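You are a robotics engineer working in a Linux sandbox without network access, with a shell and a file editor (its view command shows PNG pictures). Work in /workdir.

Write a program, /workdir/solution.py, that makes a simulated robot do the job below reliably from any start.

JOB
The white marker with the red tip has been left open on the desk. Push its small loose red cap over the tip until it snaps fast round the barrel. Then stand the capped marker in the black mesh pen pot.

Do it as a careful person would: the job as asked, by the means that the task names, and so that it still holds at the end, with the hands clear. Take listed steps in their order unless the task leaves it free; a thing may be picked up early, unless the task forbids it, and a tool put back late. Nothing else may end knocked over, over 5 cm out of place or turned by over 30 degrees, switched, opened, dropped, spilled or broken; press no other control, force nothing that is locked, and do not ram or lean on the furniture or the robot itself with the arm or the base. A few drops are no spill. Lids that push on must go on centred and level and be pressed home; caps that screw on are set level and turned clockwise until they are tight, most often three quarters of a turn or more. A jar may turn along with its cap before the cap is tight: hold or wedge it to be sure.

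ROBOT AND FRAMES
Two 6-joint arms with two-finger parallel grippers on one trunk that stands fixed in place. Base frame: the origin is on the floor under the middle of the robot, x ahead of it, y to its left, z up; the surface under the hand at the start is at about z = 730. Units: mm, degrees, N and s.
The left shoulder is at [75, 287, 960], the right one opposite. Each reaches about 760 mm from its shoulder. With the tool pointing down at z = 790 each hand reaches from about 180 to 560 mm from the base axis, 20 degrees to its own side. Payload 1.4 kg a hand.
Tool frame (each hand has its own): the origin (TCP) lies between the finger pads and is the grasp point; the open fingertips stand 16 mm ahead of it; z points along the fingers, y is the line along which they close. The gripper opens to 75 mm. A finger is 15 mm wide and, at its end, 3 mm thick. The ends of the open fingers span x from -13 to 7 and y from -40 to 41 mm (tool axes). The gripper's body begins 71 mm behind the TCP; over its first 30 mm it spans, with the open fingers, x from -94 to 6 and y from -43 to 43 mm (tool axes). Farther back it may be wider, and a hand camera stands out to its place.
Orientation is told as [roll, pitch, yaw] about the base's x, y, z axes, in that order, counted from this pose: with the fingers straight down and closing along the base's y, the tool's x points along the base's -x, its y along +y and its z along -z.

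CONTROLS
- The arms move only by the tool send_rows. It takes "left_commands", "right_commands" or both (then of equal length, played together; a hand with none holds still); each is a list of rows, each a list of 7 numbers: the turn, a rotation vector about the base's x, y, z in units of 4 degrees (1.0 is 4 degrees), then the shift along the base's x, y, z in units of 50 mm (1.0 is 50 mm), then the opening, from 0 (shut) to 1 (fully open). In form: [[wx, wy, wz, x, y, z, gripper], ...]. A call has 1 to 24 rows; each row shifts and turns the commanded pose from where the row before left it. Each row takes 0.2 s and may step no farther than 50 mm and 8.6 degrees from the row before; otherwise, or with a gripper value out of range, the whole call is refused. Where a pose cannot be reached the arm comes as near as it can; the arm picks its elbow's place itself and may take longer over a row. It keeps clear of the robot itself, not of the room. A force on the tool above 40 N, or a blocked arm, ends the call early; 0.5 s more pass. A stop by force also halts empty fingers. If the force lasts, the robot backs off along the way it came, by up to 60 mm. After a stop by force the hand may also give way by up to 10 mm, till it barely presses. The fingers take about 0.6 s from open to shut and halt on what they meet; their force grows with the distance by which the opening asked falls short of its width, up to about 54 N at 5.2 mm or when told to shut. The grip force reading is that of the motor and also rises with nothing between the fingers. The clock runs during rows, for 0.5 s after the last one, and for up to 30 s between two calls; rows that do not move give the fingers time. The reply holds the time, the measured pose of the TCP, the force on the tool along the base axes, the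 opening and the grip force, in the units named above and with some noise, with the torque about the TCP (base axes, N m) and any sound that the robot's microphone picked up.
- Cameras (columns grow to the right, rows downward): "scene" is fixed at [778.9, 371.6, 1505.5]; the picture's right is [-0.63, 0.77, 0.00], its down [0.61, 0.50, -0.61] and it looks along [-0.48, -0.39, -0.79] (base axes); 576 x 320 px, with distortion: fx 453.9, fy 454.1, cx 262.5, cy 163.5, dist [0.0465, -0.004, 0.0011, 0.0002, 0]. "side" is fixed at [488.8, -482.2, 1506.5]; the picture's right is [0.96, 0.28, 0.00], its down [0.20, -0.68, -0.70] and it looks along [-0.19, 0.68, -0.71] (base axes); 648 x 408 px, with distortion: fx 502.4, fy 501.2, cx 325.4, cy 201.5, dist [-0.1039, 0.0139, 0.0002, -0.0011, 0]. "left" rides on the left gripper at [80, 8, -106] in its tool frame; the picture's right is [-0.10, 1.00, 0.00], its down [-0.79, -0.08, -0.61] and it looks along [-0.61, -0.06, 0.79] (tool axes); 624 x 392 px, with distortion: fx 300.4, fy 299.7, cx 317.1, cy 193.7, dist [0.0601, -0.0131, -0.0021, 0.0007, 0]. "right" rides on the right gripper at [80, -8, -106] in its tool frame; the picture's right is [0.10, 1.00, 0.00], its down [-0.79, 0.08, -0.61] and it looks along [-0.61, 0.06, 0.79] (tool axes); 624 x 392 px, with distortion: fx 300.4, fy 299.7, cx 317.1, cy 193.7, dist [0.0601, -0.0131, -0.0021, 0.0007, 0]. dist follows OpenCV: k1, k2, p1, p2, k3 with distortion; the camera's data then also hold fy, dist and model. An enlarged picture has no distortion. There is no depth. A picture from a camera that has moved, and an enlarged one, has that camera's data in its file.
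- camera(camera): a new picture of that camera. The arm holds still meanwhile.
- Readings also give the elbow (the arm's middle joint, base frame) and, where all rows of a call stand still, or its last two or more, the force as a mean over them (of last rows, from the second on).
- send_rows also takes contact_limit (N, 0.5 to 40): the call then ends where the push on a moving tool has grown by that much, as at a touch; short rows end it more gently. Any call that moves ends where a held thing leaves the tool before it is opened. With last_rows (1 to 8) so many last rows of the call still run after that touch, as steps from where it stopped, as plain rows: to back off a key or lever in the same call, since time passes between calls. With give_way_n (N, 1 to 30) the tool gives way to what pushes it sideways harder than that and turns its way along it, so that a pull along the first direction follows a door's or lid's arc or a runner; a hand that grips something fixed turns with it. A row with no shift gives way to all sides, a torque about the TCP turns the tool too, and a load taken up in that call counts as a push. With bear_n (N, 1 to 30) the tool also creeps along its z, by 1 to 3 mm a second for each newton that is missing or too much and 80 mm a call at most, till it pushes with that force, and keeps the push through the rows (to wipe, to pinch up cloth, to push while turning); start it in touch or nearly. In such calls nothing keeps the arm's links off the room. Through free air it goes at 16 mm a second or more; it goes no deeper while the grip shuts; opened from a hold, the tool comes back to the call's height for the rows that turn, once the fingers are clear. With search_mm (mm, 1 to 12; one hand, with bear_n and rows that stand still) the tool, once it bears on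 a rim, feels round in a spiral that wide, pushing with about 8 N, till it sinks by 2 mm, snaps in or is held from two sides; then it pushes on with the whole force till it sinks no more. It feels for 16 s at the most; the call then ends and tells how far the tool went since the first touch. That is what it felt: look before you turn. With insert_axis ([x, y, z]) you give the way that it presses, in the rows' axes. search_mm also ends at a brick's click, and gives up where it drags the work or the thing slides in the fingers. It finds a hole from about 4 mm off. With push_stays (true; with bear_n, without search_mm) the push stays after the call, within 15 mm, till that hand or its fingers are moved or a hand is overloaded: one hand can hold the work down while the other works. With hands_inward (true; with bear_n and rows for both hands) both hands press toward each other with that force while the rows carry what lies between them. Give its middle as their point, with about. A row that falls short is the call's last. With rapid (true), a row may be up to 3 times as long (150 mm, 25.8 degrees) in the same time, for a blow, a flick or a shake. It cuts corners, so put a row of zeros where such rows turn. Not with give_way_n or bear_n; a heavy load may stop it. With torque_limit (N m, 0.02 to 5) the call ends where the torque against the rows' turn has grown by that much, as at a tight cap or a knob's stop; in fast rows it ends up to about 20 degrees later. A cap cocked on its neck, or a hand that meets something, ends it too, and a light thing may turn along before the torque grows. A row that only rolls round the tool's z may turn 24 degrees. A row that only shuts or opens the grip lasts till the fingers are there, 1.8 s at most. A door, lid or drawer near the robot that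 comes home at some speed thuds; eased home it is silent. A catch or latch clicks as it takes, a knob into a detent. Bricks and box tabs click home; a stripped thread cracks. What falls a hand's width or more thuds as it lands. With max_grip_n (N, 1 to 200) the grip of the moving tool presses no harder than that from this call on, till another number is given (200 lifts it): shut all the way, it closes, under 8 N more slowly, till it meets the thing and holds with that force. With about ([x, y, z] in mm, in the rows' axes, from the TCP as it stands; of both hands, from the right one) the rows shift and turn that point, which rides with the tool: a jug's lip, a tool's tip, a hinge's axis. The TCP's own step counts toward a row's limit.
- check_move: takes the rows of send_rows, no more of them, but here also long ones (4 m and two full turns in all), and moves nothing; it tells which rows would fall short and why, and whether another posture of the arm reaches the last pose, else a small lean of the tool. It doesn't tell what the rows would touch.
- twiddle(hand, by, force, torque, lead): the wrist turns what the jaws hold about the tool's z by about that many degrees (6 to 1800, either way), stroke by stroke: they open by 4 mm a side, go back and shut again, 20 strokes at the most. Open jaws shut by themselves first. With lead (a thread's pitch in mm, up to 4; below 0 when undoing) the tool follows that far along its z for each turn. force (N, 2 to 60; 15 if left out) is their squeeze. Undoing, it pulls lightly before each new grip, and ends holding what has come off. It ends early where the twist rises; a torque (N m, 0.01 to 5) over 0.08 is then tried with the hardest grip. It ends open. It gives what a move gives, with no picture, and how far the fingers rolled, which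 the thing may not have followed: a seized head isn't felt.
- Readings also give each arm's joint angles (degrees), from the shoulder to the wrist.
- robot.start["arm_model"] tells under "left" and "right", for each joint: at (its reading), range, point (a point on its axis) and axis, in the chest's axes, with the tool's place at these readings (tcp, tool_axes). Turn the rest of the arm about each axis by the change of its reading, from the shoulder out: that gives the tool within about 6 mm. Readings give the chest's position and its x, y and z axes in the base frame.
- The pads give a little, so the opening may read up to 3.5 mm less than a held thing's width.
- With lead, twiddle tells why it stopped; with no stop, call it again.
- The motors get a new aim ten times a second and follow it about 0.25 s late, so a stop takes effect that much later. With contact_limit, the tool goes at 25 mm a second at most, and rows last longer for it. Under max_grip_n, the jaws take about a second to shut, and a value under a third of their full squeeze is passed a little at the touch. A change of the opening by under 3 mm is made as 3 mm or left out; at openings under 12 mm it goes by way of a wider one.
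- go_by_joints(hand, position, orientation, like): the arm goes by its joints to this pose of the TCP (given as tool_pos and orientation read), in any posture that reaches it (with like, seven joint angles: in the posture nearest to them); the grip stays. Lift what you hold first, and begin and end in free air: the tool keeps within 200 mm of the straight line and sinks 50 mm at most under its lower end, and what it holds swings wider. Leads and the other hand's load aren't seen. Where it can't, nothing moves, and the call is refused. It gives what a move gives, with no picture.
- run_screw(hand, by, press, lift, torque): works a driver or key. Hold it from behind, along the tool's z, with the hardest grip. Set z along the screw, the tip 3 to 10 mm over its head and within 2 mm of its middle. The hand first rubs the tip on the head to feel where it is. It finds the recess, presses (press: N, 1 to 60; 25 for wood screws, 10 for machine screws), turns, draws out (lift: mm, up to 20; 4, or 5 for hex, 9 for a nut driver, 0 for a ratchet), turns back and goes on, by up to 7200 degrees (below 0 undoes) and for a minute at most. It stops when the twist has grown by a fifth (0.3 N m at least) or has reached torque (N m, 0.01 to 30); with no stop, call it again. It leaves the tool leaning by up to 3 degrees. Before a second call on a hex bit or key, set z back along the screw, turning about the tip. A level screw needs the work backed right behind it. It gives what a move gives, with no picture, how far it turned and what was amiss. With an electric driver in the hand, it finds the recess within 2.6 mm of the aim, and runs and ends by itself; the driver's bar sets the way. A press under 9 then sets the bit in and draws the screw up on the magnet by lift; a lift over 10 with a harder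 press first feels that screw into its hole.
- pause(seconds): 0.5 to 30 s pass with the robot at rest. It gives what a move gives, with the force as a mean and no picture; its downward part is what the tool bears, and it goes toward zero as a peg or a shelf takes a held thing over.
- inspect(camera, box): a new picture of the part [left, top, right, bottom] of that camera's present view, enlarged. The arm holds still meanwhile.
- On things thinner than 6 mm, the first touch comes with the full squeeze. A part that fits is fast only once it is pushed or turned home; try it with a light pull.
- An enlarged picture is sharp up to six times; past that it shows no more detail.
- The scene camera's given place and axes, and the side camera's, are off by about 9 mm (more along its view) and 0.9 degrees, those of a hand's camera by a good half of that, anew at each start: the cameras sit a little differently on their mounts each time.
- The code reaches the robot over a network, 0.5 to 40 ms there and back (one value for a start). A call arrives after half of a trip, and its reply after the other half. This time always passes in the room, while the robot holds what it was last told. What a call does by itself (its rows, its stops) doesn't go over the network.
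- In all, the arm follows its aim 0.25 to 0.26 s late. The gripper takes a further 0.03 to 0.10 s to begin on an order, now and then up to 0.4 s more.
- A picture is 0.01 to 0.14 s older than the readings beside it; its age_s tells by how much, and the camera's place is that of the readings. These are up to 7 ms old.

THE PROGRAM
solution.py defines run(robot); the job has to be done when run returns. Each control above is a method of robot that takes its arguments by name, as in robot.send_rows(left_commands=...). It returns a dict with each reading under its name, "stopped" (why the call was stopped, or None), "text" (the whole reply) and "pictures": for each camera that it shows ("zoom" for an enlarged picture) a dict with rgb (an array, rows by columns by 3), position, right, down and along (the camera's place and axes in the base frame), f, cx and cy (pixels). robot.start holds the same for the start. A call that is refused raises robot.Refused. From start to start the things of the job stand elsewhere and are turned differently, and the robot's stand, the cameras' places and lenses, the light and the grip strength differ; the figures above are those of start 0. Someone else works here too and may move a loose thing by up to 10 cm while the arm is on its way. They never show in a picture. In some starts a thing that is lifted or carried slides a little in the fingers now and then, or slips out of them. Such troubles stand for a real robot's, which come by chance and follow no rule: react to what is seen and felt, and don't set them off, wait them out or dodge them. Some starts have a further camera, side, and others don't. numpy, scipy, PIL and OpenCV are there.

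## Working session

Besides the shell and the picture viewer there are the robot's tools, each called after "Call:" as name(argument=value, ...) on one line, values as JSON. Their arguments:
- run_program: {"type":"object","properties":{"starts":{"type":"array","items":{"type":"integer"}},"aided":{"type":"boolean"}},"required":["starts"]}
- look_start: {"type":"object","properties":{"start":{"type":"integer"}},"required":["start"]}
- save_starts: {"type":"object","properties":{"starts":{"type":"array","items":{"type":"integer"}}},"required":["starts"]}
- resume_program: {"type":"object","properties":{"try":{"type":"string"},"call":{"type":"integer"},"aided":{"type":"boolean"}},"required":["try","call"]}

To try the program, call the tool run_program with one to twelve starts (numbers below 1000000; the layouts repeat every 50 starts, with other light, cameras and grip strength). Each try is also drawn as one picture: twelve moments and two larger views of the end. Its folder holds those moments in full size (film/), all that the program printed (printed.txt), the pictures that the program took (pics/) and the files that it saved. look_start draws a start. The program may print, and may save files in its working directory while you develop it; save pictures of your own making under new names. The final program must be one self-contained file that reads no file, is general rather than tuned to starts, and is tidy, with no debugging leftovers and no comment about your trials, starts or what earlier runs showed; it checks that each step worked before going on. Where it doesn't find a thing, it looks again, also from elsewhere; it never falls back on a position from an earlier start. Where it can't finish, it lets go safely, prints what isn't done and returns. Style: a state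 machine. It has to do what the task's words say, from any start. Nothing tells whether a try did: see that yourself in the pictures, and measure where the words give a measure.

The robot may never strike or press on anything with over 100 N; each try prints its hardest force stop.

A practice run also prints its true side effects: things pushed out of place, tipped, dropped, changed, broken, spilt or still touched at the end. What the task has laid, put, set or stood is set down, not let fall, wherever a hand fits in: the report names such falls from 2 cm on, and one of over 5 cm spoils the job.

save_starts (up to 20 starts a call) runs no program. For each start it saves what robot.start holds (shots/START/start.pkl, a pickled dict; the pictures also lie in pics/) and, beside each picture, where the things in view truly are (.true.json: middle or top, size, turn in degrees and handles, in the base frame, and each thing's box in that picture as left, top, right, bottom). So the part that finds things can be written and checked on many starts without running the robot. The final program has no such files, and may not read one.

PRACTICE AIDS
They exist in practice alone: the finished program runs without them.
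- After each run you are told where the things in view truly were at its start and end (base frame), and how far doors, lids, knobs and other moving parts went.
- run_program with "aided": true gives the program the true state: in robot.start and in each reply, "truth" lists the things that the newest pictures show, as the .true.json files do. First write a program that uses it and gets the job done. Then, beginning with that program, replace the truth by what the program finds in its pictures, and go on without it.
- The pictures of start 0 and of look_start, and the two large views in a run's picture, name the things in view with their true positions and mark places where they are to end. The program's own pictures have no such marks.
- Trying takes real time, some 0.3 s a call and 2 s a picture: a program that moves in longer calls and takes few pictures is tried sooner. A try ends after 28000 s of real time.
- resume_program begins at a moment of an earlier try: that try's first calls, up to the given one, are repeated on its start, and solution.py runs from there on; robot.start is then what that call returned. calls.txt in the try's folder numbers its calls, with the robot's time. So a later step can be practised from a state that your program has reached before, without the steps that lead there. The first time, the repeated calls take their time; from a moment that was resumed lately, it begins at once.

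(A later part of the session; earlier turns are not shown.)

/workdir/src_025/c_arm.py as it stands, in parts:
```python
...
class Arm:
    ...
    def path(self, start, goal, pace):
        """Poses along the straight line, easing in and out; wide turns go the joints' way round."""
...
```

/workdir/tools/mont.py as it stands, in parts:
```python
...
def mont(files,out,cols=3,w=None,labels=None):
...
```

Call:
run_program(starts=[1003,1057,1112,1166,1220,1274,1328,1381,1435,1489,1543,1597], aided=false)

```text
start 1003: the program ran to its end; ended at 180 s after 156 calls; force stops 0; side effects: none; picture: runs/044_start1003/film.png
truly, at the start (base frame, mm): marker middle [416.0, -21.0, 739.0], turned -90.0 degrees; pen pot middle [553.0, 8.0, 779.0], turned 108.0 degrees; marker cap middle [500.0, -182.0, 750.0], turned -90.0 degrees; ink pad lid middle [410.0, 240.0, 742.0], turned to -0.0 degrees (shut 0.0, open 170.0); ink pad middle [414.0, 240.0, 735.0], turned -90.0 degrees; headphones middle [450.0, -420.0, 767.0], turned -70.0 degrees; dial middle [600.0, -120.0, 778.0], turned to 0.0 degrees (shut 0.0, open 355.0); kitchen timer middle [600.0, -120.0, 747.0], turned -90.0 degrees
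truly, at the end (base frame, mm): marker middle [560.0, 7.0, 797.0], turned 65.0 degrees; pen pot middle [553.0, 8.0, 779.0], turned 108.0 degrees; marker cap middle [560.0, 5.0, 849.0], turned -81.0 degrees; dial middle [600.0, -120.0, 778.0], turned to 0.0 degrees (shut 0.0, open 355.0); kitchen timer middle [600.0, -120.0, 747.0], turned -90.0 degrees; headphones middle [450.0, -420.0, 767.0], turned -70.0 degrees; ink pad lid middle [410.0, 240.0, 742.0], turned to -0.0 degrees (shut 0.0, open 170.0); ink pad middle [414.0, 240.0, 735.0], turned -90.0 degrees; pencil middle [630.0, -300.0, 734.0], turned -80.0 degrees; eraser middle [610.0, -380.0, 736.0], turned -65.0 degrees
truly, parts that move: ink pad lid turns from 0 (shut) to 170 (open) degrees: -0 at the start, -0 to -0 on the way, -0 at the end; dial turns from 0 (shut) to 355 (open) degrees: 0 at the start, 0 to 0 on the way, 0 at the end; hole punch lever turns from 0 (shut) to 16 (open) degrees: -0 at the start, -0 to -0 on the way, -0 at the end; stapler arm turns from 0 (shut) to 9 (open) degrees: -0 at the start, -0 to -0 on the way, -0 at the end
Done: the capped marker stands in the pot.

start 1057: the program ran to its end; ended at 186 s after 161 calls; force stops 0; side effects: none; picture: runs/044_start1057/film.png
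truly, at the start (base frame, mm): marker middle [366.0, -21.0, 739.0], turned -90.0 degrees; pen pot middle [614.0, 88.0, 779.0], turned 69.0 degrees; marker cap middle [450.0, -182.0, 750.0], turned -90.0 degrees; ink pad lid middle [360.0, 240.0, 742.0], turned to -0.0 degrees (shut 0.0, open 170.0); ink pad middle [364.0, 240.0, 735.0], turned -90.0 degrees; dial middle [550.0, -120.0, 778.0], turned to 0.0 degrees (shut 0.0, open 355.0); kitchen timer middle [550.0, -120.0, 747.0], turned -90.0 degrees; headphones middle [400.0, -420.0, 767.0], turned -70.0 degrees; pencil middle [580.0, -300.0, 734.0], turned -80.0 degrees; eraser middle [560.0, -380.0, 736.0], turned -65.0 degrees
truly, at the end (base frame, mm): marker middle [618.0, 88.0, 797.0], turned -9.0 degrees; pen pot middle [614.0, 88.0, 779.0], turned 69.0 degrees; marker cap middle [619.0, 89.0, 849.0], turned 27.0 degrees; headphones middle [400.0, -420.0, 767.0], turned -70.0 degrees; dial middle [550.0, -120.0, 778.0], turned to 0.0 degrees (shut 0.0, open 355.0); eraser middle [560.0, -380.0, 736.0], turned -65.0 degrees; pencil middle [580.0, -300.0, 734.0], turned -80.0 degrees; kitchen timer middle [550.0, -120.0, 747.0], turned -90.0 degrees; ink pad lid middle [360.0, 240.0, 742.0], turned to -0.0 degrees (shut 0.0, open 170.0); ink pad middle [364.0, 240.0, 735.0], turned -90.0 degrees; calculator middle [670.0, -450.0, 740.0], turned -98.0 degrees; loan card middle [350.0, -600.0, 730.0], turned -90.0 degrees; loan card middle [500.0, -600.0, 730.0], turned -90.0 degrees; stapler arm middle [761.0, -60.0, 771.0], turned to -0.0 degrees (shut 0.0, open 9.0); hole punch lever middle [780.0, -241.0, 788.0], turned to -0.0 degrees (shut 0.0, open 16.0); rubber stamp middle [750.0, 180.0, 769.0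], turned 0.0 degrees
truly, parts that move: ink pad lid turns from 0 (shut) to 170 (open) degrees: -0 at the start, -0 to -0 on the way, -0 at the end; dial turns from 0 (shut) to 355 (open) degrees: 0 at the start, 0 to 0 on the way, 0 at the end; hole punch lever turns from 0 (shut) to 16 (open) degrees: -0 at the start, -0 to -0 on the way, -0 at the end; stapler arm turns from 0 (shut) to 9 (open) degrees: -0 at the start, -0 to -0 on the way, -0 at the end; top desk drawer slides from 0 (shut) to 525 (open) mm: 0 at the start, 0 to 0 on the way, 0 at the end
Done: the capped marker stands in the pot.

start 1112: the program ran to its end; ended at 172 s after 150 calls; force stops 0; side effects: none; picture: runs/044_start1112/film.png
truly, at the start (base frame, mm): marker middle [317.0, 29.0, 739.0], turned -90.0 degrees; pen pot middle [459.0, 156.0, 779.0], turned -8.0 degrees; marker cap middle [400.0, -132.0, 750.0], turned -90.0 degrees; ink pad lid middle [310.0, 290.0, 742.0], turned to -0.0 degrees (shut 0.0, open 170.0); ink pad middle [314.0, 290.0, 735.0], turned -90.0 degrees; dial middle [500.0, -70.0, 778.0], turned to 0.0 degrees (shut 0.0, open 355.0); kitchen timer middle [500.0, -70.0, 747.0], turned -90.0 degrees; headphones middle [350.0, -370.0, 767.0], turned -70.0 degrees; pencil middle [530.0, -250.0, 734.0], turned -80.0 degrees
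truly, at the end (base frame, mm): marker middle [478.0, 154.0, 797.0], turned 36.0 degrees; pen pot middle [459.0, 156.0, 779.0], turned -8.0 degrees; marker cap middle [492.0, 150.0, 847.0], turned -56.0 degrees; ink pad lid middle [310.0, 290.0, 742.0], turned to -0.0 degrees (shut 0.0, open 170.0); ink pad middle [314.0, 290.0, 735.0], turned -90.0 degrees; headphones middle [350.0, -370.0, 767.0], turned -70.0 degrees; dial middle [500.0, -70.0, 778.0], turned to 0.0 degrees (shut 0.0, open 355.0); kitchen timer middle [500.0, -70.0, 747.0], turned -90.0 degrees; eraser middle [510.0, -330.0, 736.0], turned -65.0 degrees; pencil middle [530.0, -250.0, 734.0], turned -80.0 degrees; desk bell middle [290.0, 510.0, 761.0], turned -90.0 degrees
truly, parts that move: ink pad lid turns from 0 (shut) to 170 (open) degrees: -0 at the start, -0 to -0 on the way, -0 at the end; dial turns from 0 (shut) to 355 (open) degrees: 0 at the start, 0 to 0 on the way, 0 at the end; hole punch lever turns from 0 (shut) to 16 (open) degrees: -0 at the start, -0 to -0 on the way, -0 at the end; stapler arm turns from 0 (shut) to 9 (open) degrees: -0 at the start, -0 to -0 on the way, -0 at the end
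Done: the capped marker stands in the pot.

start 1166: the program ran to its end; ended at 217 s after 202 calls; force stops 0; side effects: none; picture: runs/044_start1166/film.png
truly, at the start (base frame, mm): marker middle [317.0, 29.0, 739.0], turned -90.0 degrees; pen pot middle [562.0, 169.0, 779.0], turned -101.0 degrees; marker cap middle [400.0, -132.0, 750.0], turned -90.0 degrees; ink pad lid middle [310.0, 290.0, 742.0], turned to -0.0 degrees (shut 0.0, open 170.0); ink pad middle [314.0, 290.0, 735.0], turned -90.0 degrees; dial middle [500.0, -70.0, 778.0], turned to 0.0 degrees (shut 0.0, open 355.0); kitchen timer middle [500.0, -70.0, 747.0], turned -90.0 degrees; headphones middle [350.0, -370.0, 767.0], turned -70.0 degrees; pencil middle [530.0, -250.0, 734.0], turned -80.0 degrees; eraser middle [510.0, -330.0, 736.0], turned -65.0 degrees
truly, at the end (base frame, mm): marker middle [572.0, 172.0, 797.0], turned 28.0 degrees; pen pot middle [562.0, 169.0, 779.0], turned -101.0 degrees; dial middle [500.0, -70.0, 778.0], turned to 0.0 degrees (shut 0.0, open 355.0); kitchen timer middle [500.0, -70.0, 747.0], turned -90.0 degrees; marker cap middle [572.0, 171.0, 849.0], turned -60.0 degrees; pencil middle [530.0, -250.0, 734.0], turned -80.0 degrees; ink pad lid middle [310.0, 290.0, 742.0], turned to -0.0 degrees (shut 0.0, open 170.0); ink pad middle [314.0, 290.0, 735.0], turned -90.0 degrees; eraser middle [510.0, -330.0, 736.0], turned -65.0 degrees; hole punch lever middle [730.0, -191.0, 788.0], turned to -0.0 degrees (shut 0.0, open 16.0); stapler arm middle [711.0, -10.0, 771.0], turned to -0.0 degrees (shut 0.0, open 9.0); stapler middle [710.0, -10.0, 746.0], turned -10.0 degrees; hole punch middle [740.0, -190.0, 749.0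], turned -85.0 degrees; headphones middle [350.0, -370.0, 767.0], turned -70.0 degrees; calculator middle [620.0, -400.0, 740.0], turned -98.0 degrees; rubber stamp middle [700.0, 230.0, 769.0], turned 0.0 degrees
truly, parts that move: ink pad lid turns from 0 (shut) to 170 (open) degrees: -0 at the start, -0 to -0 on the way, -0 at the end; dial turns from 0 (shut) to 355 (open) degrees: 0 at the start, 0 to 0 on the way, 0 at the end; hole punch lever turns from 0 (shut) to 16 (open) degrees: -0 at the start, -0 to -0 on the way, -0 at the end; stapler arm turns from 0 (shut) to 9 (open) degrees: -0 at the start, -0 to -0 on the way, -0 at the end
Done: the capped marker stands in the pot.

start 1220: the program ran to its end; ended at 169 s after 142 calls; force stops 0; side effects: none; picture: runs/044_start1220/film.png
truly, at the start (base frame, mm): marker middle [366.0, -21.0, 739.0], turned -90.0 degrees; pen pot middle [622.0, 4.0, 779.0], turned 3.0 degrees; marker cap middle [450.0, -182.0, 750.0], turned -90.0 degrees; ink pad lid middle [360.0, 240.0, 742.0], turned to -0.0 degrees (shut 0.0, open 170.0); ink pad middle [364.0, 240.0, 735.0], turned -90.0 degrees; dial middle [550.0, -120.0, 778.0], turned to 0.0 degrees (shut 0.0, open 355.0); kitchen timer middle [550.0, -120.0, 747.0], turned -90.0 degrees; headphones middle [400.0, -420.0, 767.0], turned -70.0 degrees; pencil middle [580.0, -300.0, 734.0], turned -80.0 degrees; eraser middle [560.0, -380.0, 736.0], turned -65.0 degrees
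truly, at the end (base frame, mm): marker middle [628.0, 7.0, 797.0], turned -11.0 degrees; pen pot middle [621.0, 4.0, 779.0], turned 3.0 degrees; dial middle [550.0, -120.0, 778.0], turned to 0.0 degrees (shut 0.0, open 355.0); marker cap middle [629.0, 7.0, 849.0], turned 23.0 degrees; kitchen timer middle [550.0, -120.0, 747.0], turned -90.0 degrees; headphones middle [400.0, -420.0, 767.0], turned -70.0 degrees; pencil middle [580.0, -300.0, 734.0], turned -80.0 degrees; eraser middle [560.0, -380.0, 736.0], turned -65.0 degrees; ink pad lid middle [360.0, 240.0, 742.0], turned to -0.0 degrees (shut 0.0, open 170.0); ink pad middle [364.0, 240.0, 735.0], turned -90.0 degrees; calculator middle [670.0, -450.0, 740.0], turned -98.0 degrees; hole punch lever middle [780.0, -241.0, 788.0], turned to -0.0 degrees (shut 0.0, open 16.0); stapler arm middle [761.0, -60.0, 771.0], turned to -0.0 degrees (shut 0.0, open 9.0); loan card middle [500.0, -600.0, 730.0], turned -90.0 degrees; loan card middle [350.0, -600.0, 730.0], turned -90.0 degrees; stapler middle [760.0, -60.0, 746.0], turned -10.0 degrees
truly, parts that move: ink pad lid turns from 0 (shut) to 170 (open) degrees: -0 at the start, -0 to -0 on the way, -0 at the end; dial turns from 0 (shut) to 355 (open) degrees: 0 at the start, 0 to 0 on the way, 0 at the end; hole punch lever turns from 0 (shut) to 16 (open) degrees: -0 at the start, -0 to -0 on the way, -0 at the end; stapler arm turns from 0 (shut) to 9 (open) degrees: -0 at the start, -0 to -0 on the way, -0 at the end
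Done: the capped marker stands in the pot.

start 1274: the program ran to its end; ended at 195 s after 171 calls; force stops 0; side effects: none; picture: runs/044_start1274/film.png
truly, at the start (base frame, mm): marker middle [416.0, -21.0, 739.0], turned -90.0 degrees; pen pot middle [722.0, 90.0, 779.0], turned 50.0 degrees; marker cap middle [500.0, -182.0, 750.0], turned -90.0 degrees; ink pad lid middle [410.0, 240.0, 742.0], turned to -0.0 degrees (shut 0.0, open 170.0); ink pad middle [414.0, 240.0, 735.0], turned -90.0 degrees; headphones middle [450.0, -420.0, 767.0], turned -70.0 degrees; dial middle [600.0, -120.0, 778.0], turned to 0.0 degrees (shut 0.0, open 355.0); kitchen timer middle [600.0, -120.0, 747.0], turned -90.0 degrees
truly, at the end (base frame, mm): marker middle [725.0, 90.0, 797.0], turned 74.0 degrees; pen pot middle [720.0, 91.0, 779.0], turned 52.0 degrees; dial middle [600.0, -120.0, 778.0], turned to 0.0 degrees (shut 0.0, open 355.0); marker cap middle [726.0, 88.0, 849.0], turned -67.0 degrees; kitchen timer middle [600.0, -120.0, 747.0], turned -90.0 degrees; ink pad lid middle [410.0, 240.0, 742.0], turned to -0.0 degrees (shut 0.0, open 170.0); ink pad middle [414.0, 240.0, 735.0], turned -90.0 degrees; headphones middle [450.0, -420.0, 767.0], turned -70.0 degrees; stapler arm middle [811.0, -60.0, 771.0], turned to -0.0 degrees (shut 0.0, open 9.0); pencil middle [630.0, -300.0, 734.0], turned -80.0 degrees; rubber stamp middle [800.0, 180.0, 769.0], turned 0.0 degrees; eraser middle [610.0, -380.0, 736.0], turned -65.0 degrees; stapler middle [810.0, -60.0, 746.0], turned -10.0 degrees
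truly, parts that move: ink pad lid turns from 0 (shut) to 170 (open) degrees: -0 at the start, -0 to -0 on the way, -0 at the end; dial turns from 0 (shut) to 355 (open) degrees: 0 at the start, 0 to 0 on the way, 0 at the end; hole punch lever turns from 0 (shut) to 16 (open) degrees: -0 at the start, -0 to -0 on the way, -0 at the end; stapler arm turns from 0 (shut) to 9 (open) degrees: -0 at the start, -0 to -0 on the way, -0 at the end
Done: the capped marker stands in the pot.

start 1328: the program ran to its end; ended at 187 s after 169 calls; force stops 0; side effects: none; picture: runs/044_start1328/film.png
truly, at the start (base frame, mm): marker middle [367.0, 29.0, 739.0], turned -90.0 degrees; pen pot middle [684.0, 101.0, 779.0], turned -136.0 degrees; marker cap middle [450.0, -132.0, 750.0], turned -90.0 degrees; headphones middle [400.0, -370.0, 767.0], turned -70.0 degrees; ink pad lid middle [360.0, 290.0, 742.0], turned to -0.0 degrees (shut 0.0, open 170.0); ink pad middle [364.0, 290.0, 735.0], turned -90.0 degrees; dial middle [550.0, -70.0, 778.0], turned to 0.0 degrees (shut 0.0, open 355.0); kitchen timer middle [550.0, -70.0, 747.0], turned -90.0 degrees; pencil middle [580.0, -250.0, 734.0], turned -80.0 degrees; eraser middle [560.0, -330.0, 736.0], turned -65.0 degrees
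truly, at the end (base frame, mm): marker middle [691.0, 98.0, 797.0], turned -171.0 degrees; pen pot middle [683.0, 101.0, 779.0], turned -136.0 degrees; dial middle [550.0, -70.0, 778.0], turned to 0.0 degrees (shut 0.0, open 355.0); marker cap middle [692.0, 97.0, 849.0], turned -63.0 degrees; kitchen timer middle [550.0, -70.0, 747.0], turned -90.0 degrees; headphones middle [400.0, -370.0, 767.0], turned -70.0 degrees; ink pad lid middle [360.0, 290.0, 742.0], turned to -0.0 degrees (shut 0.0, open 170.0); ink pad middle [364.0, 290.0, 735.0], turned -90.0 degrees; stapler arm middle [761.0, -10.0, 771.0], turned to -0.0 degrees (shut 0.0, open 9.0); pencil middle [580.0, -250.0, 734.0], turned -80.0 degrees; eraser middle [560.0, -330.0, 736.0], turned -65.0 degrees; stapler middle [760.0, -10.0, 746.0], turned -10.0 degrees; rubber stamp middle [750.0, 230.0, 769.0], turned 0.0 degrees; hole punch lever middle [780.0, -191.0, 788.0], turned to -0.0 degrees (shut 0.0, open 16.0)
truly, parts that move: ink pad lid turns from 0 (shut) to 170 (open) degrees: -0 at the start, -0 to -0 on the way, -0 at the end; dial turns from 0 (shut) to 355 (open) degrees: 0 at the start, 0 to 0 on the way, 0 at the end; hole punch lever turns from 0 (shut) to 16 (open) degrees: -0 at the start, -0 to -0 on the way, -0 at the end; stapler arm turns from 0 (shut) to 9 (open) degrees: -0 at the start, -0 to -0 on the way, -0 at the end
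Done: the capped marker stands in the pot.

start 1381: the program ran to its end; ended at 184 s after 161 calls; force stops 0; side effects: none; picture: runs/044_start1381/film.png
truly, at the start (base frame, mm): marker middle [317.0, 29.0, 739.0], turned -90.0 degrees; pen pot middle [578.0, 140.0, 779.0], turned 21.0 degrees; marker cap middle [400.0, -132.0, 750.0], turned -90.0 degrees; ink pad lid middle [310.0, 290.0, 742.0], turned to -0.0 degrees (shut 0.0, open 170.0); dial middle [500.0, -70.0, 778.0], turned to 0.0 degrees (shut 0.0, open 355.0); ink pad middle [314.0, 290.0, 735.0], turned -90.0 degrees; kitchen timer middle [500.0, -70.0, 747.0], turned -90.0 degrees; headphones middle [350.0, -370.0, 767.0], turned -70.0 degrees; pencil middle [530.0, -250.0, 734.0], turned -80.0 degrees; eraser middle [510.0, -330.0, 736.0], turned -65.0 degrees
truly, at the end (base frame, mm): marker middle [580.0, 147.0, 797.0], turned -47.0 degrees; pen pot middle [578.0, 140.0, 779.0], turned 21.0 degrees; dial middle [500.0, -70.0, 778.0], turned to 0.0 degrees (shut 0.0, open 355.0); kitchen timer middle [500.0, -70.0, 747.0], turned -90.0 degrees; marker cap middle [581.0, 146.0, 849.0], turned -75.0 degrees; pencil middle [530.0, -250.0, 734.0], turned -80.0 degrees; ink pad lid middle [310.0, 290.0, 742.0], turned to -0.0 degrees (shut 0.0, open 170.0); ink pad middle [314.0, 290.0, 735.0], turned -90.0 degrees; eraser middle [510.0, -330.0, 736.0], turned -65.0 degrees; hole punch lever middle [730.0, -191.0, 788.0], turned to -0.0 degrees (shut 0.0, open 16.0); stapler arm middle [711.0, -10.0, 771.0], turned to -0.0 degrees (shut 0.0, open 9.0); stapler middle [710.0, -10.0, 746.0], turned -10.0 degrees; hole punch middle [740.0, -190.0, 749.0],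 turned -85.0 degrees; headphones middle [350.0, -370.0, 767.0], turned -70.0 degrees; calculator middle [620.0, -400.0, 740.0], turned -98.0 degrees; rubber stamp middle [700.0, 230.0, 769.0], turned 0.0 degrees
truly, parts that move: ink pad lid turns from 0 (shut) to 170 (open) degrees: -0 at the start, -0 to -0 on the way, -0 at the end; dial turns from 0 (shut) to 355 (open) degrees: 0 at the start, 0 to 0 on the way, 0 at the end; hole punch lever turns from 0 (shut) to 16 (open) degrees: -0 at the start, -0 to -0 on the way, -0 at the end; stapler arm turns from 0 (shut) to 9 (open) degrees: -0 at the start, -0 to -0 on the way, -0 at the end
Done: the capped marker stands in the pot.

start 1435: the program ran to its end; ended at 169 s after 138 calls; force stops 0; side effects: none; picture: runs/044_start1435/film.png
truly, at the start (base frame, mm): marker middle [366.0, -21.0, 739.0], turned -90.0 degrees; pen pot middle [603.0, 4.0, 779.0], turned -84.0 degrees; marker cap middle [450.0, -182.0, 750.0], turned -90.0 degrees; ink pad lid middle [360.0, 240.0, 742.0], turned to -0.0 degrees (shut 0.0, open 170.0); ink pad middle [364.0, 240.0, 735.0], turned -90.0 degrees; dial middle [550.0, -120.0, 778.0], turned to 0.0 degrees (shut 0.0, open 355.0); headphones middle [400.0, -420.0, 767.0], turned -70.0 degrees; kitchen timer middle [550.0, -120.0, 747.0], turned -90.0 degrees; pencil middle [580.0, -300.0, 734.0], turned -80.0 degrees; eraser middle [560.0, -380.0, 736.0], turned -65.0 degrees
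truly, at the end (base frame, mm): marker middle [605.0, 3.0, 797.0], turned -13.0 degrees; pen pot middle [603.0, 4.0, 779.0], turned -84.0 degrees; marker cap middle [606.0, 4.0, 849.0], turned 20.0 degrees; dial middle [550.0, -120.0, 778.0], turned to 0.0 degrees (shut 0.0, open 355.0); kitchen timer middle [550.0, -120.0, 747.0], turned -90.0 degrees; pencil middle [580.0, -300.0, 734.0], turned -80.0 degrees; headphones middle [400.0, -420.0, 767.0], turned -70.0 degrees; eraser middle [560.0, -380.0, 736.0], turned -65.0 degrees; ink pad lid middle [360.0, 240.0, 742.0], turned to -0.0 degrees (shut 0.0, open 170.0); ink pad middle [364.0, 240.0, 735.0], turned -90.0 degrees; hole punch lever middle [780.0, -241.0, 788.0], turned to -0.0 degrees (shut 0.0, open 16.0); calculator middle [670.0, -450.0, 740.0], turned -98.0 degrees; stapler arm middle [761.0, -60.0, 771.0], turned to -0.0 degrees (shut 0.0, open 9.0); hole punch middle [790.0, -240.0, 749.0], turned -85.0 degrees; stapler middle [760.0, -60.0, 746.0], turned -10.0 degrees; loan card middle [500.0, -600.0, 730.0], turned -90.0 degrees
truly, parts that move: ink pad lid turns from 0 (shut) to 170 (open) degrees: -0 at the start, -0 to -0 on the way, -0 at the end; dial turns from 0 (shut) to 355 (open) degrees: 0 at the start, 0 to 0 on the way, 0 at the end; hole punch lever turns from 0 (shut) to 16 (open) degrees: -0 at the start, -0 to -0 on the way, -0 at the end; stapler arm turns from 0 (shut) to 9 (open) degrees: -0 at the start, -0 to -0 on the way, -0 at the end
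Done: the capped marker stands in the pot.

start 1489: the program ran to its end; ended at 175 s after 149 calls; force stops 0; side effects: none; picture: runs/044_start1489/film.png
truly, at the start (base frame, mm): marker middle [367.0, 29.0, 739.0], turned -90.0 degrees; pen pot middle [643.0, 79.0, 779.0], turned 83.0 degrees; ink pad lid middle [360.0, 290.0, 742.0], turned to -0.0 degrees (shut 0.0, open 170.0); ink pad middle [364.0, 290.0, 735.0], turned -90.0 degrees; marker cap middle [450.0, -132.0, 750.0], turned -90.0 degrees; dial middle [550.0, -70.0, 778.0], turned to 0.0 degrees (shut 0.0, open 355.0); kitchen timer middle [550.0, -70.0, 747.0], turned -90.0 degrees; headphones middle [400.0, -370.0, 767.0], turned -70.0 degrees
truly, at the end (base frame, mm): marker middle [649.0, 78.0, 797.0], turned 73.0 degrees; pen pot middle [643.0, 79.0, 779.0], turned 83.0 degrees; marker cap middle [650.0, 76.0, 849.0], turned -65.0 degrees; dial middle [550.0, -70.0, 778.0], turned to 0.0 degrees (shut 0.0, open 355.0); pencil middle [580.0, -250.0, 734.0], turned -80.0 degrees; kitchen timer middle [550.0, -70.0, 747.0], turned -90.0 degrees; eraser middle [560.0, -330.0, 736.0], turned -65.0 degrees; headphones middle [400.0, -370.0, 767.0], turned -70.0 degrees; hole punch lever middle [780.0, -191.0, 788.0], turned to -0.0 degrees (shut 0.0, open 16.0); stapler arm middle [761.0, -10.0, 771.0], turned to -0.0 degrees (shut 0.0, open 9.0); calculator middle [670.0, -400.0, 740.0], turned -98.0 degrees; ink pad lid middle [360.0, 290.0, 742.0], turned to -0.0 degrees (shut 0.0, open 170.0); ink pad middle [364.0, 290.0, 735.0], turned -90.0 degrees; hole punch middle [790.0, -190.0, 749.0], turned -85.0 degrees; stapler middle [760.0, -10.0, 746.0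], turned -10.0 degrees; rubber stamp middle [750.0, 230.0, 769.0], turned 0.0 degrees
truly, parts that move: ink pad lid turns from 0 (shut) to 170 (open) degrees: -0 at the start, -0 to -0 on the way, -0 at the end; dial turns from 0 (shut) to 355 (open) degrees: 0 at the start, 0 to 0 on the way, 0 at the end; hole punch lever turns from 0 (shut) to 16 (open) degrees: -0 at the start, -0 to -0 on the way, -0 at the end; stapler arm turns from 0 (shut) to 9 (open) degrees: -0 at the start, -0 to -0 on the way, -0 at the end
Done: the capped marker stands in the pot.

start 1543: the program ran to its end; ended at 179 s after 165 calls; force stops 0; side effects: none; picture: runs/044_start1543/film.png
truly, at the start (base frame, mm): marker middle [367.0, 29.0, 739.0], turned -90.0 degrees; pen pot middle [695.0, 147.0, 779.0], turned -93.0 degrees; marker cap middle [450.0, -132.0, 750.0], turned -90.0 degrees; ink pad lid middle [360.0, 290.0, 742.0], turned to -0.0 degrees (shut 0.0, open 170.0); headphones middle [400.0, -370.0, 767.0], turned -70.0 degrees; ink pad middle [364.0, 290.0, 735.0], turned -90.0 degrees; dial middle [550.0, -70.0, 778.0], turned to 0.0 degrees (shut 0.0, open 355.0); kitchen timer middle [550.0, -70.0, 747.0], turned -90.0 degrees; pencil middle [580.0, -250.0, 734.0], turned -80.0 degrees; eraser middle [560.0, -330.0, 736.0], turned -65.0 degrees
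truly, at the end (base frame, mm): marker middle [699.0, 151.0, 797.0], turned 72.0 degrees; pen pot middle [695.0, 147.0, 779.0], turned -93.0 degrees; dial middle [550.0, -70.0, 778.0], turned to 0.0 degrees (shut 0.0, open 355.0); kitchen timer middle [550.0, -70.0, 747.0], turned -90.0 degrees; pencil middle [580.0, -250.0, 734.0], turned -80.0 degrees; marker cap middle [700.0, 150.0, 849.0], turned -57.0 degrees; eraser middle [560.0, -330.0, 736.0], turned -65.0 degrees; hole punch lever middle [780.0, -191.0, 788.0], turned to -0.0 degrees (shut 0.0, open 16.0); ink pad lid middle [360.0, 290.0, 742.0], turned to -0.0 degrees (shut 0.0, open 170.0); ink pad middle [364.0, 290.0, 735.0], turned -90.0 degrees; stapler arm middle [761.0, -10.0, 771.0], turned to -0.0 degrees (shut 0.0, open 9.0); hole punch middle [790.0, -190.0, 749.0], turned -85.0 degrees; headphones middle [400.0, -370.0, 767.0], turned -70.0 degrees; calculator middle [670.0, -400.0, 740.0], turned -98.0 degrees; stapler middle [760.0, -10.0, 746.0], turned -10.0 degrees; rubber stamp middle [750.0, 230.0, 769.0], turned 0.0 degrees
truly, parts that move: ink pad lid turns from 0 (shut) to 170 (open) degrees: -0 at the start, -0 to -0 on the way, -0 at the end; dial turns from 0 (shut) to 355 (open) degrees: 0 at the start, 0 to 0 on the way, 0 at the end; hole punch lever turns from 0 (shut) to 16 (open) degrees: -0 at the start, -0 to -0 on the way, -0 at the end; stapler arm turns from 0 (shut) to 9 (open) degrees: -0 at the start, -0 to -0 on the way, -0 at the end
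Done: the capped marker stands in the pot.

start 1597: the program ran to its end; ended at 182 s after 157 calls; force stops 0; side effects: none; picture: runs/044_start1597/film.png
truly, at the start (base frame, mm): marker middle [367.0, 79.0, 739.0], turned -90.0 degrees; pen pot middle [626.0, 210.0, 779.0], turned 106.0 degrees; marker cap middle [450.0, -82.0, 750.0], turned -90.0 degrees; ink pad lid middle [360.0, 340.0, 742.0], turned to -0.0 degrees (shut 0.0, open 170.0); ink pad middle [364.0, 340.0, 735.0], turned -90.0 degrees; dial middle [550.0, -20.0, 778.0], turned to 0.0 degrees (shut 0.0, open 355.0); headphones middle [400.0, -320.0, 767.0], turned -70.0 degrees; kitchen timer middle [550.0, -20.0, 747.0], turned -90.0 degrees; pencil middle [580.0, -200.0, 734.0], turned -80.0 degrees
truly, at the end (base frame, mm): marker middle [632.0, 210.0, 797.0], turned 79.0 degrees; pen pot middle [626.0, 210.0, 779.0], turned 106.0 degrees; marker cap middle [633.0, 209.0, 849.0], turned -53.0 degrees; dial middle [550.0, -20.0, 778.0], turned to 0.0 degrees (shut 0.0, open 355.0); kitchen timer middle [550.0, -20.0, 747.0], turned -90.0 degrees; ink pad lid middle [360.0, 340.0, 742.0], turned to -0.0 degrees (shut 0.0, open 170.0); ink pad middle [364.0, 340.0, 735.0], turned -90.0 degrees; headphones middle [400.0, -320.0, 767.0], turned -70.0 degrees; stapler arm middle [761.0, 40.0, 771.0], turned to -0.0 degrees (shut 0.0, open 9.0); pencil middle [580.0, -200.0, 734.0], turned -80.0 degrees; eraser middle [560.0, -280.0, 736.0], turned -65.0 degrees; rubber stamp middle [750.0, 280.0, 769.0], turned 0.0 degrees; stapler middle [760.0, 40.0, 746.0], turned -10.0 degrees
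truly, parts that move: ink pad lid turns from 0 (shut) to 170 (open) degrees: -0 at the start, -0 to -0 on the way, -0 at the end; dial turns from 0 (shut) to 355 (open) degrees: 0 at the start, 0 to 0 on the way, 0 at the end; hole punch lever turns from 0 (shut) to 16 (open) degrees: -0 at the start, -0 to -0 on the way, -0 at the end; stapler arm turns from 0 (shut) to 9 (open) degrees: -0 at the start, -0 to -0 on the way, -0 at the end
Done: the capped marker stands in the pot.
```

View /workdir/runs/044_start1166/film.png

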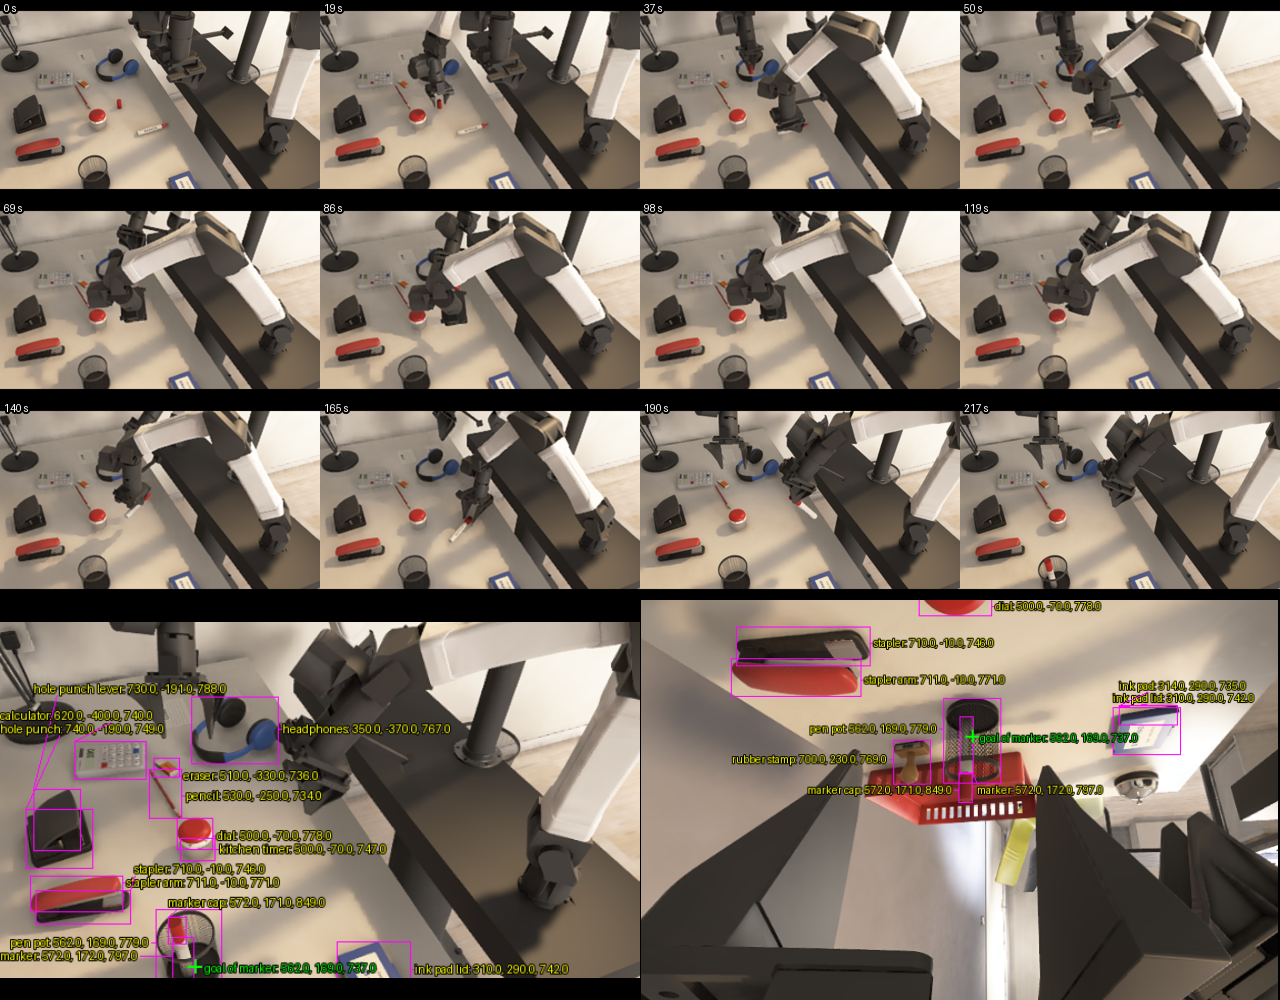

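```bash
cd /workdir && ls runs/044_start1166 runs/044_start1166/film; head -5 runs/044_start1166/calls.txt; grep -il "snap" runs/044_*/calls.txt; for d in runs/044_*; do [ -d $d ] && echo $d $(wc -l < $d/calls.txt) $(grep -ciE "stopped|thud|slip" $d/calls.txt); done
```

```text
runs/044_start1166:
calls.txt
film
film.png
pics
printed.txt
solution.py

runs/044_start1166/film:
00_0s.png
01_19s.png
02_37s.png
03_50s.png
04_69s.png
05_86s.png
06_98s.png
07_119s.png
08_140s.png
09_165s.png
10_190s.png
11_217s.png
1 1.1 s inspect
2 1.5 s inspect
3 3.3 s inspect
4 8.8 s send_rows
5 8.8 s inspect
runs/044_start1003 156 0
runs/044_start1057 161 0
runs/044_start1112 150 0
runs/044_start1166 202 0
runs/044_start1220 142 0
runs/044_start1274 171 0
runs/044_start1328 169 0
runs/044_start1381 161 0
runs/044_start1435 138 0
runs/044_start1489 149 0
runs/044_start1543 165 0
runs/044_start1597 157 0
```

```bash
cd /workdir && for s in 1166 1274 1435; do echo == $s; awk '{k=$4; if (k=="send_rows") printf "s"; else if (k=="inspect") printf "I"; else printf "C"} END {print ""}' runs/044_start$s/calls.txt; done; ls runs/044_start1166/pics | grep png | tr '\n' ' '; cat tools/mont.py
```

```text
== 1166
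IIIsIsIsssssIsssIssssIssIsIsIsssssIsssssssCCCCIIsIsIssIssIsssIsssssIssIIssIIsssssIIsIIsssssssssssssssIssIIssssIIsssIIsssssIIssssssssssssssssIssssssssssssIsIsIssssIsssssIssssCICICICsIsIIssssssssssssssCII
== 1274
IIIssIsIssIsssIsssssIsssssIsssssssIssIssIsIssssIssssIsssssIssIIsssssIIssIIsssssssssssssssssIsssssssssssssIsIssIsssssIsssssIsssssIssssCICICICIsIssIIIIssIIIssssssssssssssCII
== 1435
IIIsIsIssIssssIsssssIssIsIsssssIsssIsssIsssssIssIIsssIIssIIsssssssssssssssssIssssssssssssssIsIsIssIssssIsssCICICICsIssIIsssssssssssssssCII
000_left.png 000_right.png 000_scene.png 000_side.png 001_zoom.png 002_zoom.png 003_zoom.png 006_zoom.png 008_zoom.png 015_zoom.png 019_zoom.png 025_zoom.png 029_zoom.png 031_zoom.png 034_zoom.png 040_zoom.png 050_scene.png 051_right.png 052_left.png 053_side.png 054_zoom.png 055_zoom.png 057_zoom.png 059_zoom.png 063_zoom.png 066_zoom.png 071_zoom.png 079_zoom.png 082_zoom.png 083_zoom.png 087_zoom.png 088_zoom.png 095_zoom.png 096_zoom.png 098_zoom.png 099_zoom.png 118_zoom.png 121_zoom.png 122_zoom.png 128_zoom.png 129_zoom.png 134_zoom.png 135_zoom.png 141_zoom.png 142_zoom.png 162_zoom.png 178_zoom.png 180_zoom.png 182_zoom.png 188_zoom.png 194_zoom.png 200_right.png 201_zoom.png 202_left.png 203_zoom.png 205_scene.png 206_zoom.png 207_side.png 209_zoom.png 211_zoom.png 212_zoom.png 229_left.png 230_zoom.png 231_zoom.png import sys,cv2,numpy as np
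def mont(files,out,cols=3,w=None,labels=None):
    ims=[cv2.imread(f) if isinstance(f,str) else f for f in files]
    w=w or max(i.shape[1] for i in ims)
    ims=[cv2.resize(i,(w,int(i.shape[0]*w/i.shape[1])),interpolation=cv2.INTER_AREA if i.shape[1]>w else cv2.INTER_CUBIC) for i in ims]
    h=max(i.shape[0] for i in ims)
    rows=(len(ims)+cols-1)//cols
    M=np.zeros((rows*h,cols*w,3),np.uint8)
    for k,i in enumerate(ims):
        i=i.copy()
        lab=labels[k] if labels else (files[k][-28:] if isinstance(files[k],str) else str(k))
        cv2.putText(i,lab,(3,14),0,0.45,(0,255,255),1)
        M[k//cols*h:k//cols*h+i.shape[0],k%cols*w:k%cols*w+w]=i
    cv2.imwrite(out,M)
if __name__=='__main__':
    mont(sys.argv[4:],sys.argv[1],int(sys.argv[2]),int(sys.argv[3]))
```

View /workdir/runs/044_start1112/film.png

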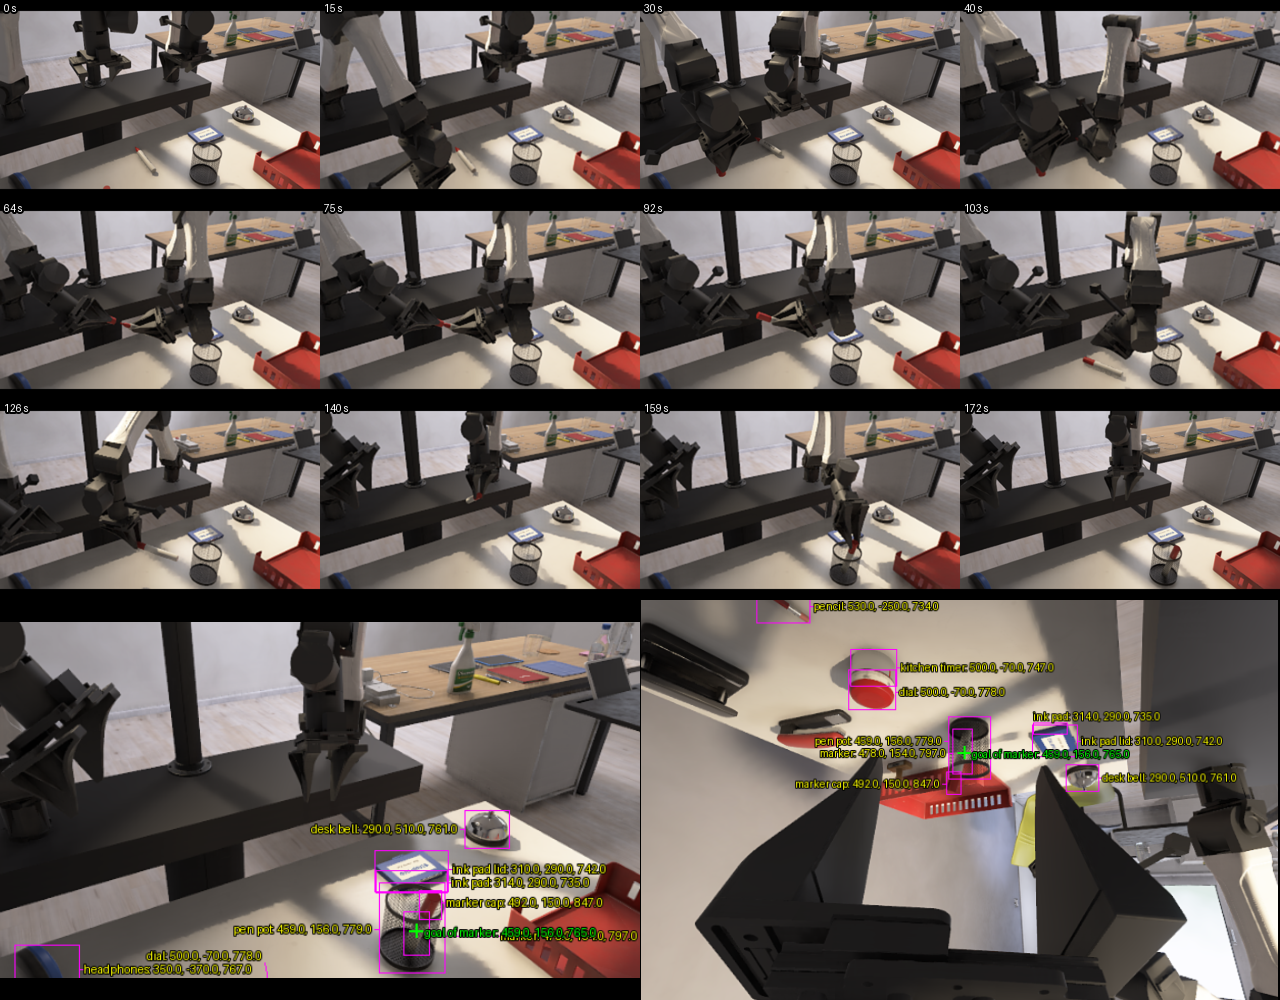

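```bash
cd /workdir && P=runs/044_start1166/pics; python3 tools/mont.py viz/m.png 3 420 $P/034_zoom.png $P/040_zoom.png $P/050_scene.png $P/052_left.png $P/053_side.png $P/055_zoom.png; sed -n 30,50p runs/044_start1166/calls.txt; for d in runs/044_start*; do [ -d $d ] && echo $d $(awk '{k=$4; if (k=="send_rows") printf "s"; else if (k=="inspect") printf "I"; else printf "C"} END {print ""}' $d/calls.txt); done
```

```text
30 31.9 s send_rows
31 32.6 s send_rows
32 33.3 s send_rows
33 34.0 s send_rows
34 34.8 s send_rows
35 34.8 s inspect
36 35.8 s send_rows
37 36.7 s send_rows
38 37.6 s send_rows
39 39.8 s send_rows
40 41.1 s send_rows
41 43.6 s send_rows
42 44.3 s send_rows
43 44.3 s camera
44 44.4 s camera
45 44.4 s camera
46 44.5 s camera
47 44.8 s inspect
48 45.0 s inspect
49 46.2 s send_rows
50 46.2 s inspect
runs/044_start1003 IIIsIsIsssssIsssssIssssssIsIssIssssIssIssssIsssssIsIIsssssIIsssIIsIIssssssssssssssssIsssssssssssssIsIsIsssssIssssIsssssIssssCICICICIsIsIIIsssssssssssssssCII
runs/044_start1057 IIIsIsIsIsssssIssssIsssssssIsssIsIsIssssIssssIssssIsIIsIIsssIIsssssIIssssssssssssssssIssssssssssssssIsIsssssIssIsssssIssIsssssssIsssCICICICIsIssIIIsssssssssssCII
runs/044_start1112 IIIsIsIsIsIssssIssIsIsssCCCCIsIsIsssssIssIsssIsssssIssIIsssssIIssIIsIIssssssssssssssssIssssssssssssIsIsIsIssssIsssCICICICIsIsIIIIsIIIssssssssssssssCII
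runs/044_start1166 IIIsIsIsssssIsssIssssIssIsIsIsssssIsssssssCCCCIIsIsIssIssIsssIsssssIssIIssIIsssssIIsIIsssssssssssssssIssIIssssIIsssIIsssssIIssssssssssssssssIssssssssssssIsIsIssssIsssssIssssCICICICsIsIIssssssssssssssCII
runs/044_start1220 IIIsIsIsIsssIsIssssssIssIsIssIsssssIsssssIssssIssIIsssssIIsssIIssssssssssssssIssssssssssssssIsIsIsssssIsssssIssssCICICICIsIssIIIsssssssssssCII
runs/044_start1274 IIIssIsIssIsssIsssssIsssssIsssssssIssIssIsIssssIssssIsssssIssIIsssssIIssIIsssssssssssssssssIsssssssssssssIsIssIsssssIsssssIsssssIssssCICICICIsIssIIIIssIIIssssssssssssssCII
runs/044_start1328 IIIsIsIssIsssssIsssssIsIsssssssIssIsIssIsssCCCCIIIIIsIsIssIsIsssIssssIssIIsIIssIIssssssssssssssIssssssssssssIsIssssIssIsssssIssIsssssssIsssCICICICIsIssIIIssssssssssssCII
runs/044_start1381 IIIsIsIsIsIsssssIsssIsssssIssIsIsssCCCCIsIsIsssssIssIsssssssIsssssIsIIsssIIssIIsIIsssssssssssssssIssssssssssssIsIsssssIssIsssssIssssCICICICIsIsIIIssssssssssssCII
runs/044_start1435 IIIsIsIssIssssIsssssIssIsIsssssIsssIsssIsssssIssIIsssIIssIIsssssssssssssssssIssssssssssssssIsIsIssIssssIsssCICICICsIssIIsssssssssssssssCII
runs/044_start1489 IIIsIsIsssssIsssssIsssssIsssssssIsssIsIsssssIssIsssIssssIssIIssssIIssIIssssssssssssssssssIssssssssssssIsIssIsIssssIsssCICICICIsIsIIIssssssssssssssCII
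runs/044_start1543 IIIsIsIsIsssIsssssIssIsssssssIssIsIsssCCCCIIsIsIsssssIssIsssIssssIssIIssIIsIIssssssssssssssssssIsssssssssssIsIsssssIsssIssIsssIssssCICICICIsIssssIIIssssssssssssssCII
runs/044_start1597 IIIsIsIssIsIsssssIssIsssssssIssIsIsIsssssIsssssIssssIssssIssIIsssssIIssIIsssIIsssssssssssssssssssIssssssssssssIsIsIsssIssssIsssCICICICIsIsIIIsssssssssssssCII
```

View /workdir/viz/m.png

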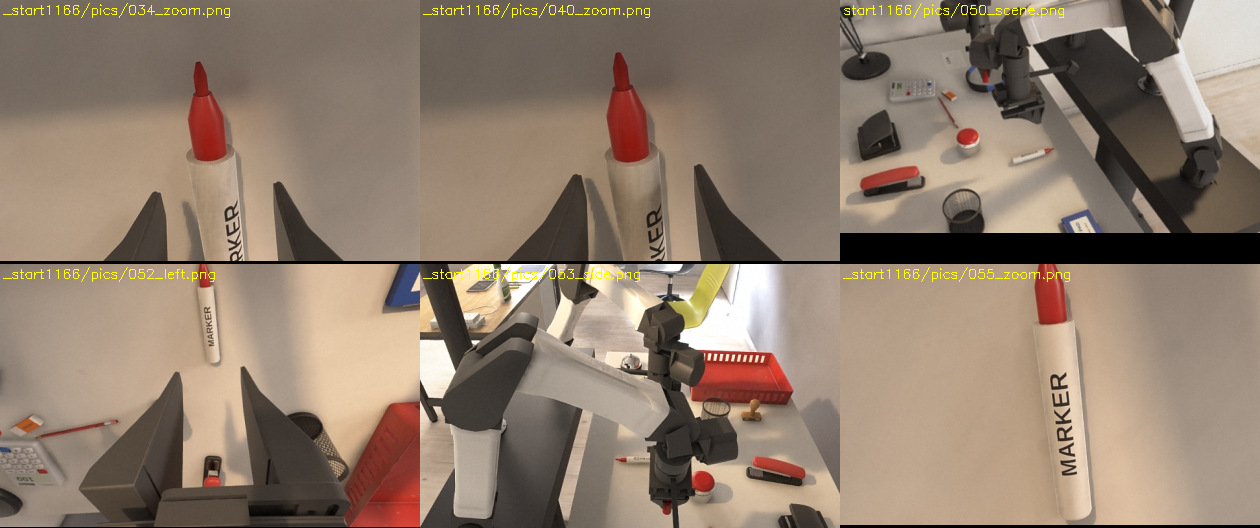

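```bash
cd /workdir && python3 - <<'E'
import glob,sys
sys.path.insert(0,'tools')
from mont import mont
files=[];labs=[]
for s in (1112,1328,1381,1543):
    p=sorted(glob.glob(f'runs/044_start{s}/pics/*.png'))
    sc=[f for f in p if f.endswith('_scene.png')]
    k=p.index(sc[1])
    for f in (sc[0],p[k-1],sc[1]):
        files.append(f);labs.append(f'{s} '+f.split('/')[-1])
mont(files,'viz/m.png',3,440,labs)
P='runs/044_start1166/pics/'
mont([P+f'{n}_zoom.png' for n in ('098','099','118','121','122','141','142','162')],'viz/m2.png',4,340)
E
sed -n 84,106p runs/044_start1166/calls.txt | tr '\n' ';'
```

```text
84 81.6 s send_rows;85 81.6 s inspect;86 81.6 s inspect;87 82.8 s send_rows;88 83.5 s send_rows;89 84.4 s send_rows;90 85.1 s send_rows;91 86.0 s send_rows;92 86.8 s send_rows;93 87.7 s send_rows;94 88.4 s send_rows;95 89.5 s send_rows;96 92.6 s send_rows;97 93.5 s send_rows;98 94.3 s send_rows;99 98.4 s send_rows;100 100.3 s send_rows;101 101.5 s send_rows;102 101.5 s inspect;103 102.6 s send_rows;104 103.3 s send_rows;105 103.3 s inspect;106 103.4 s inspect;
```

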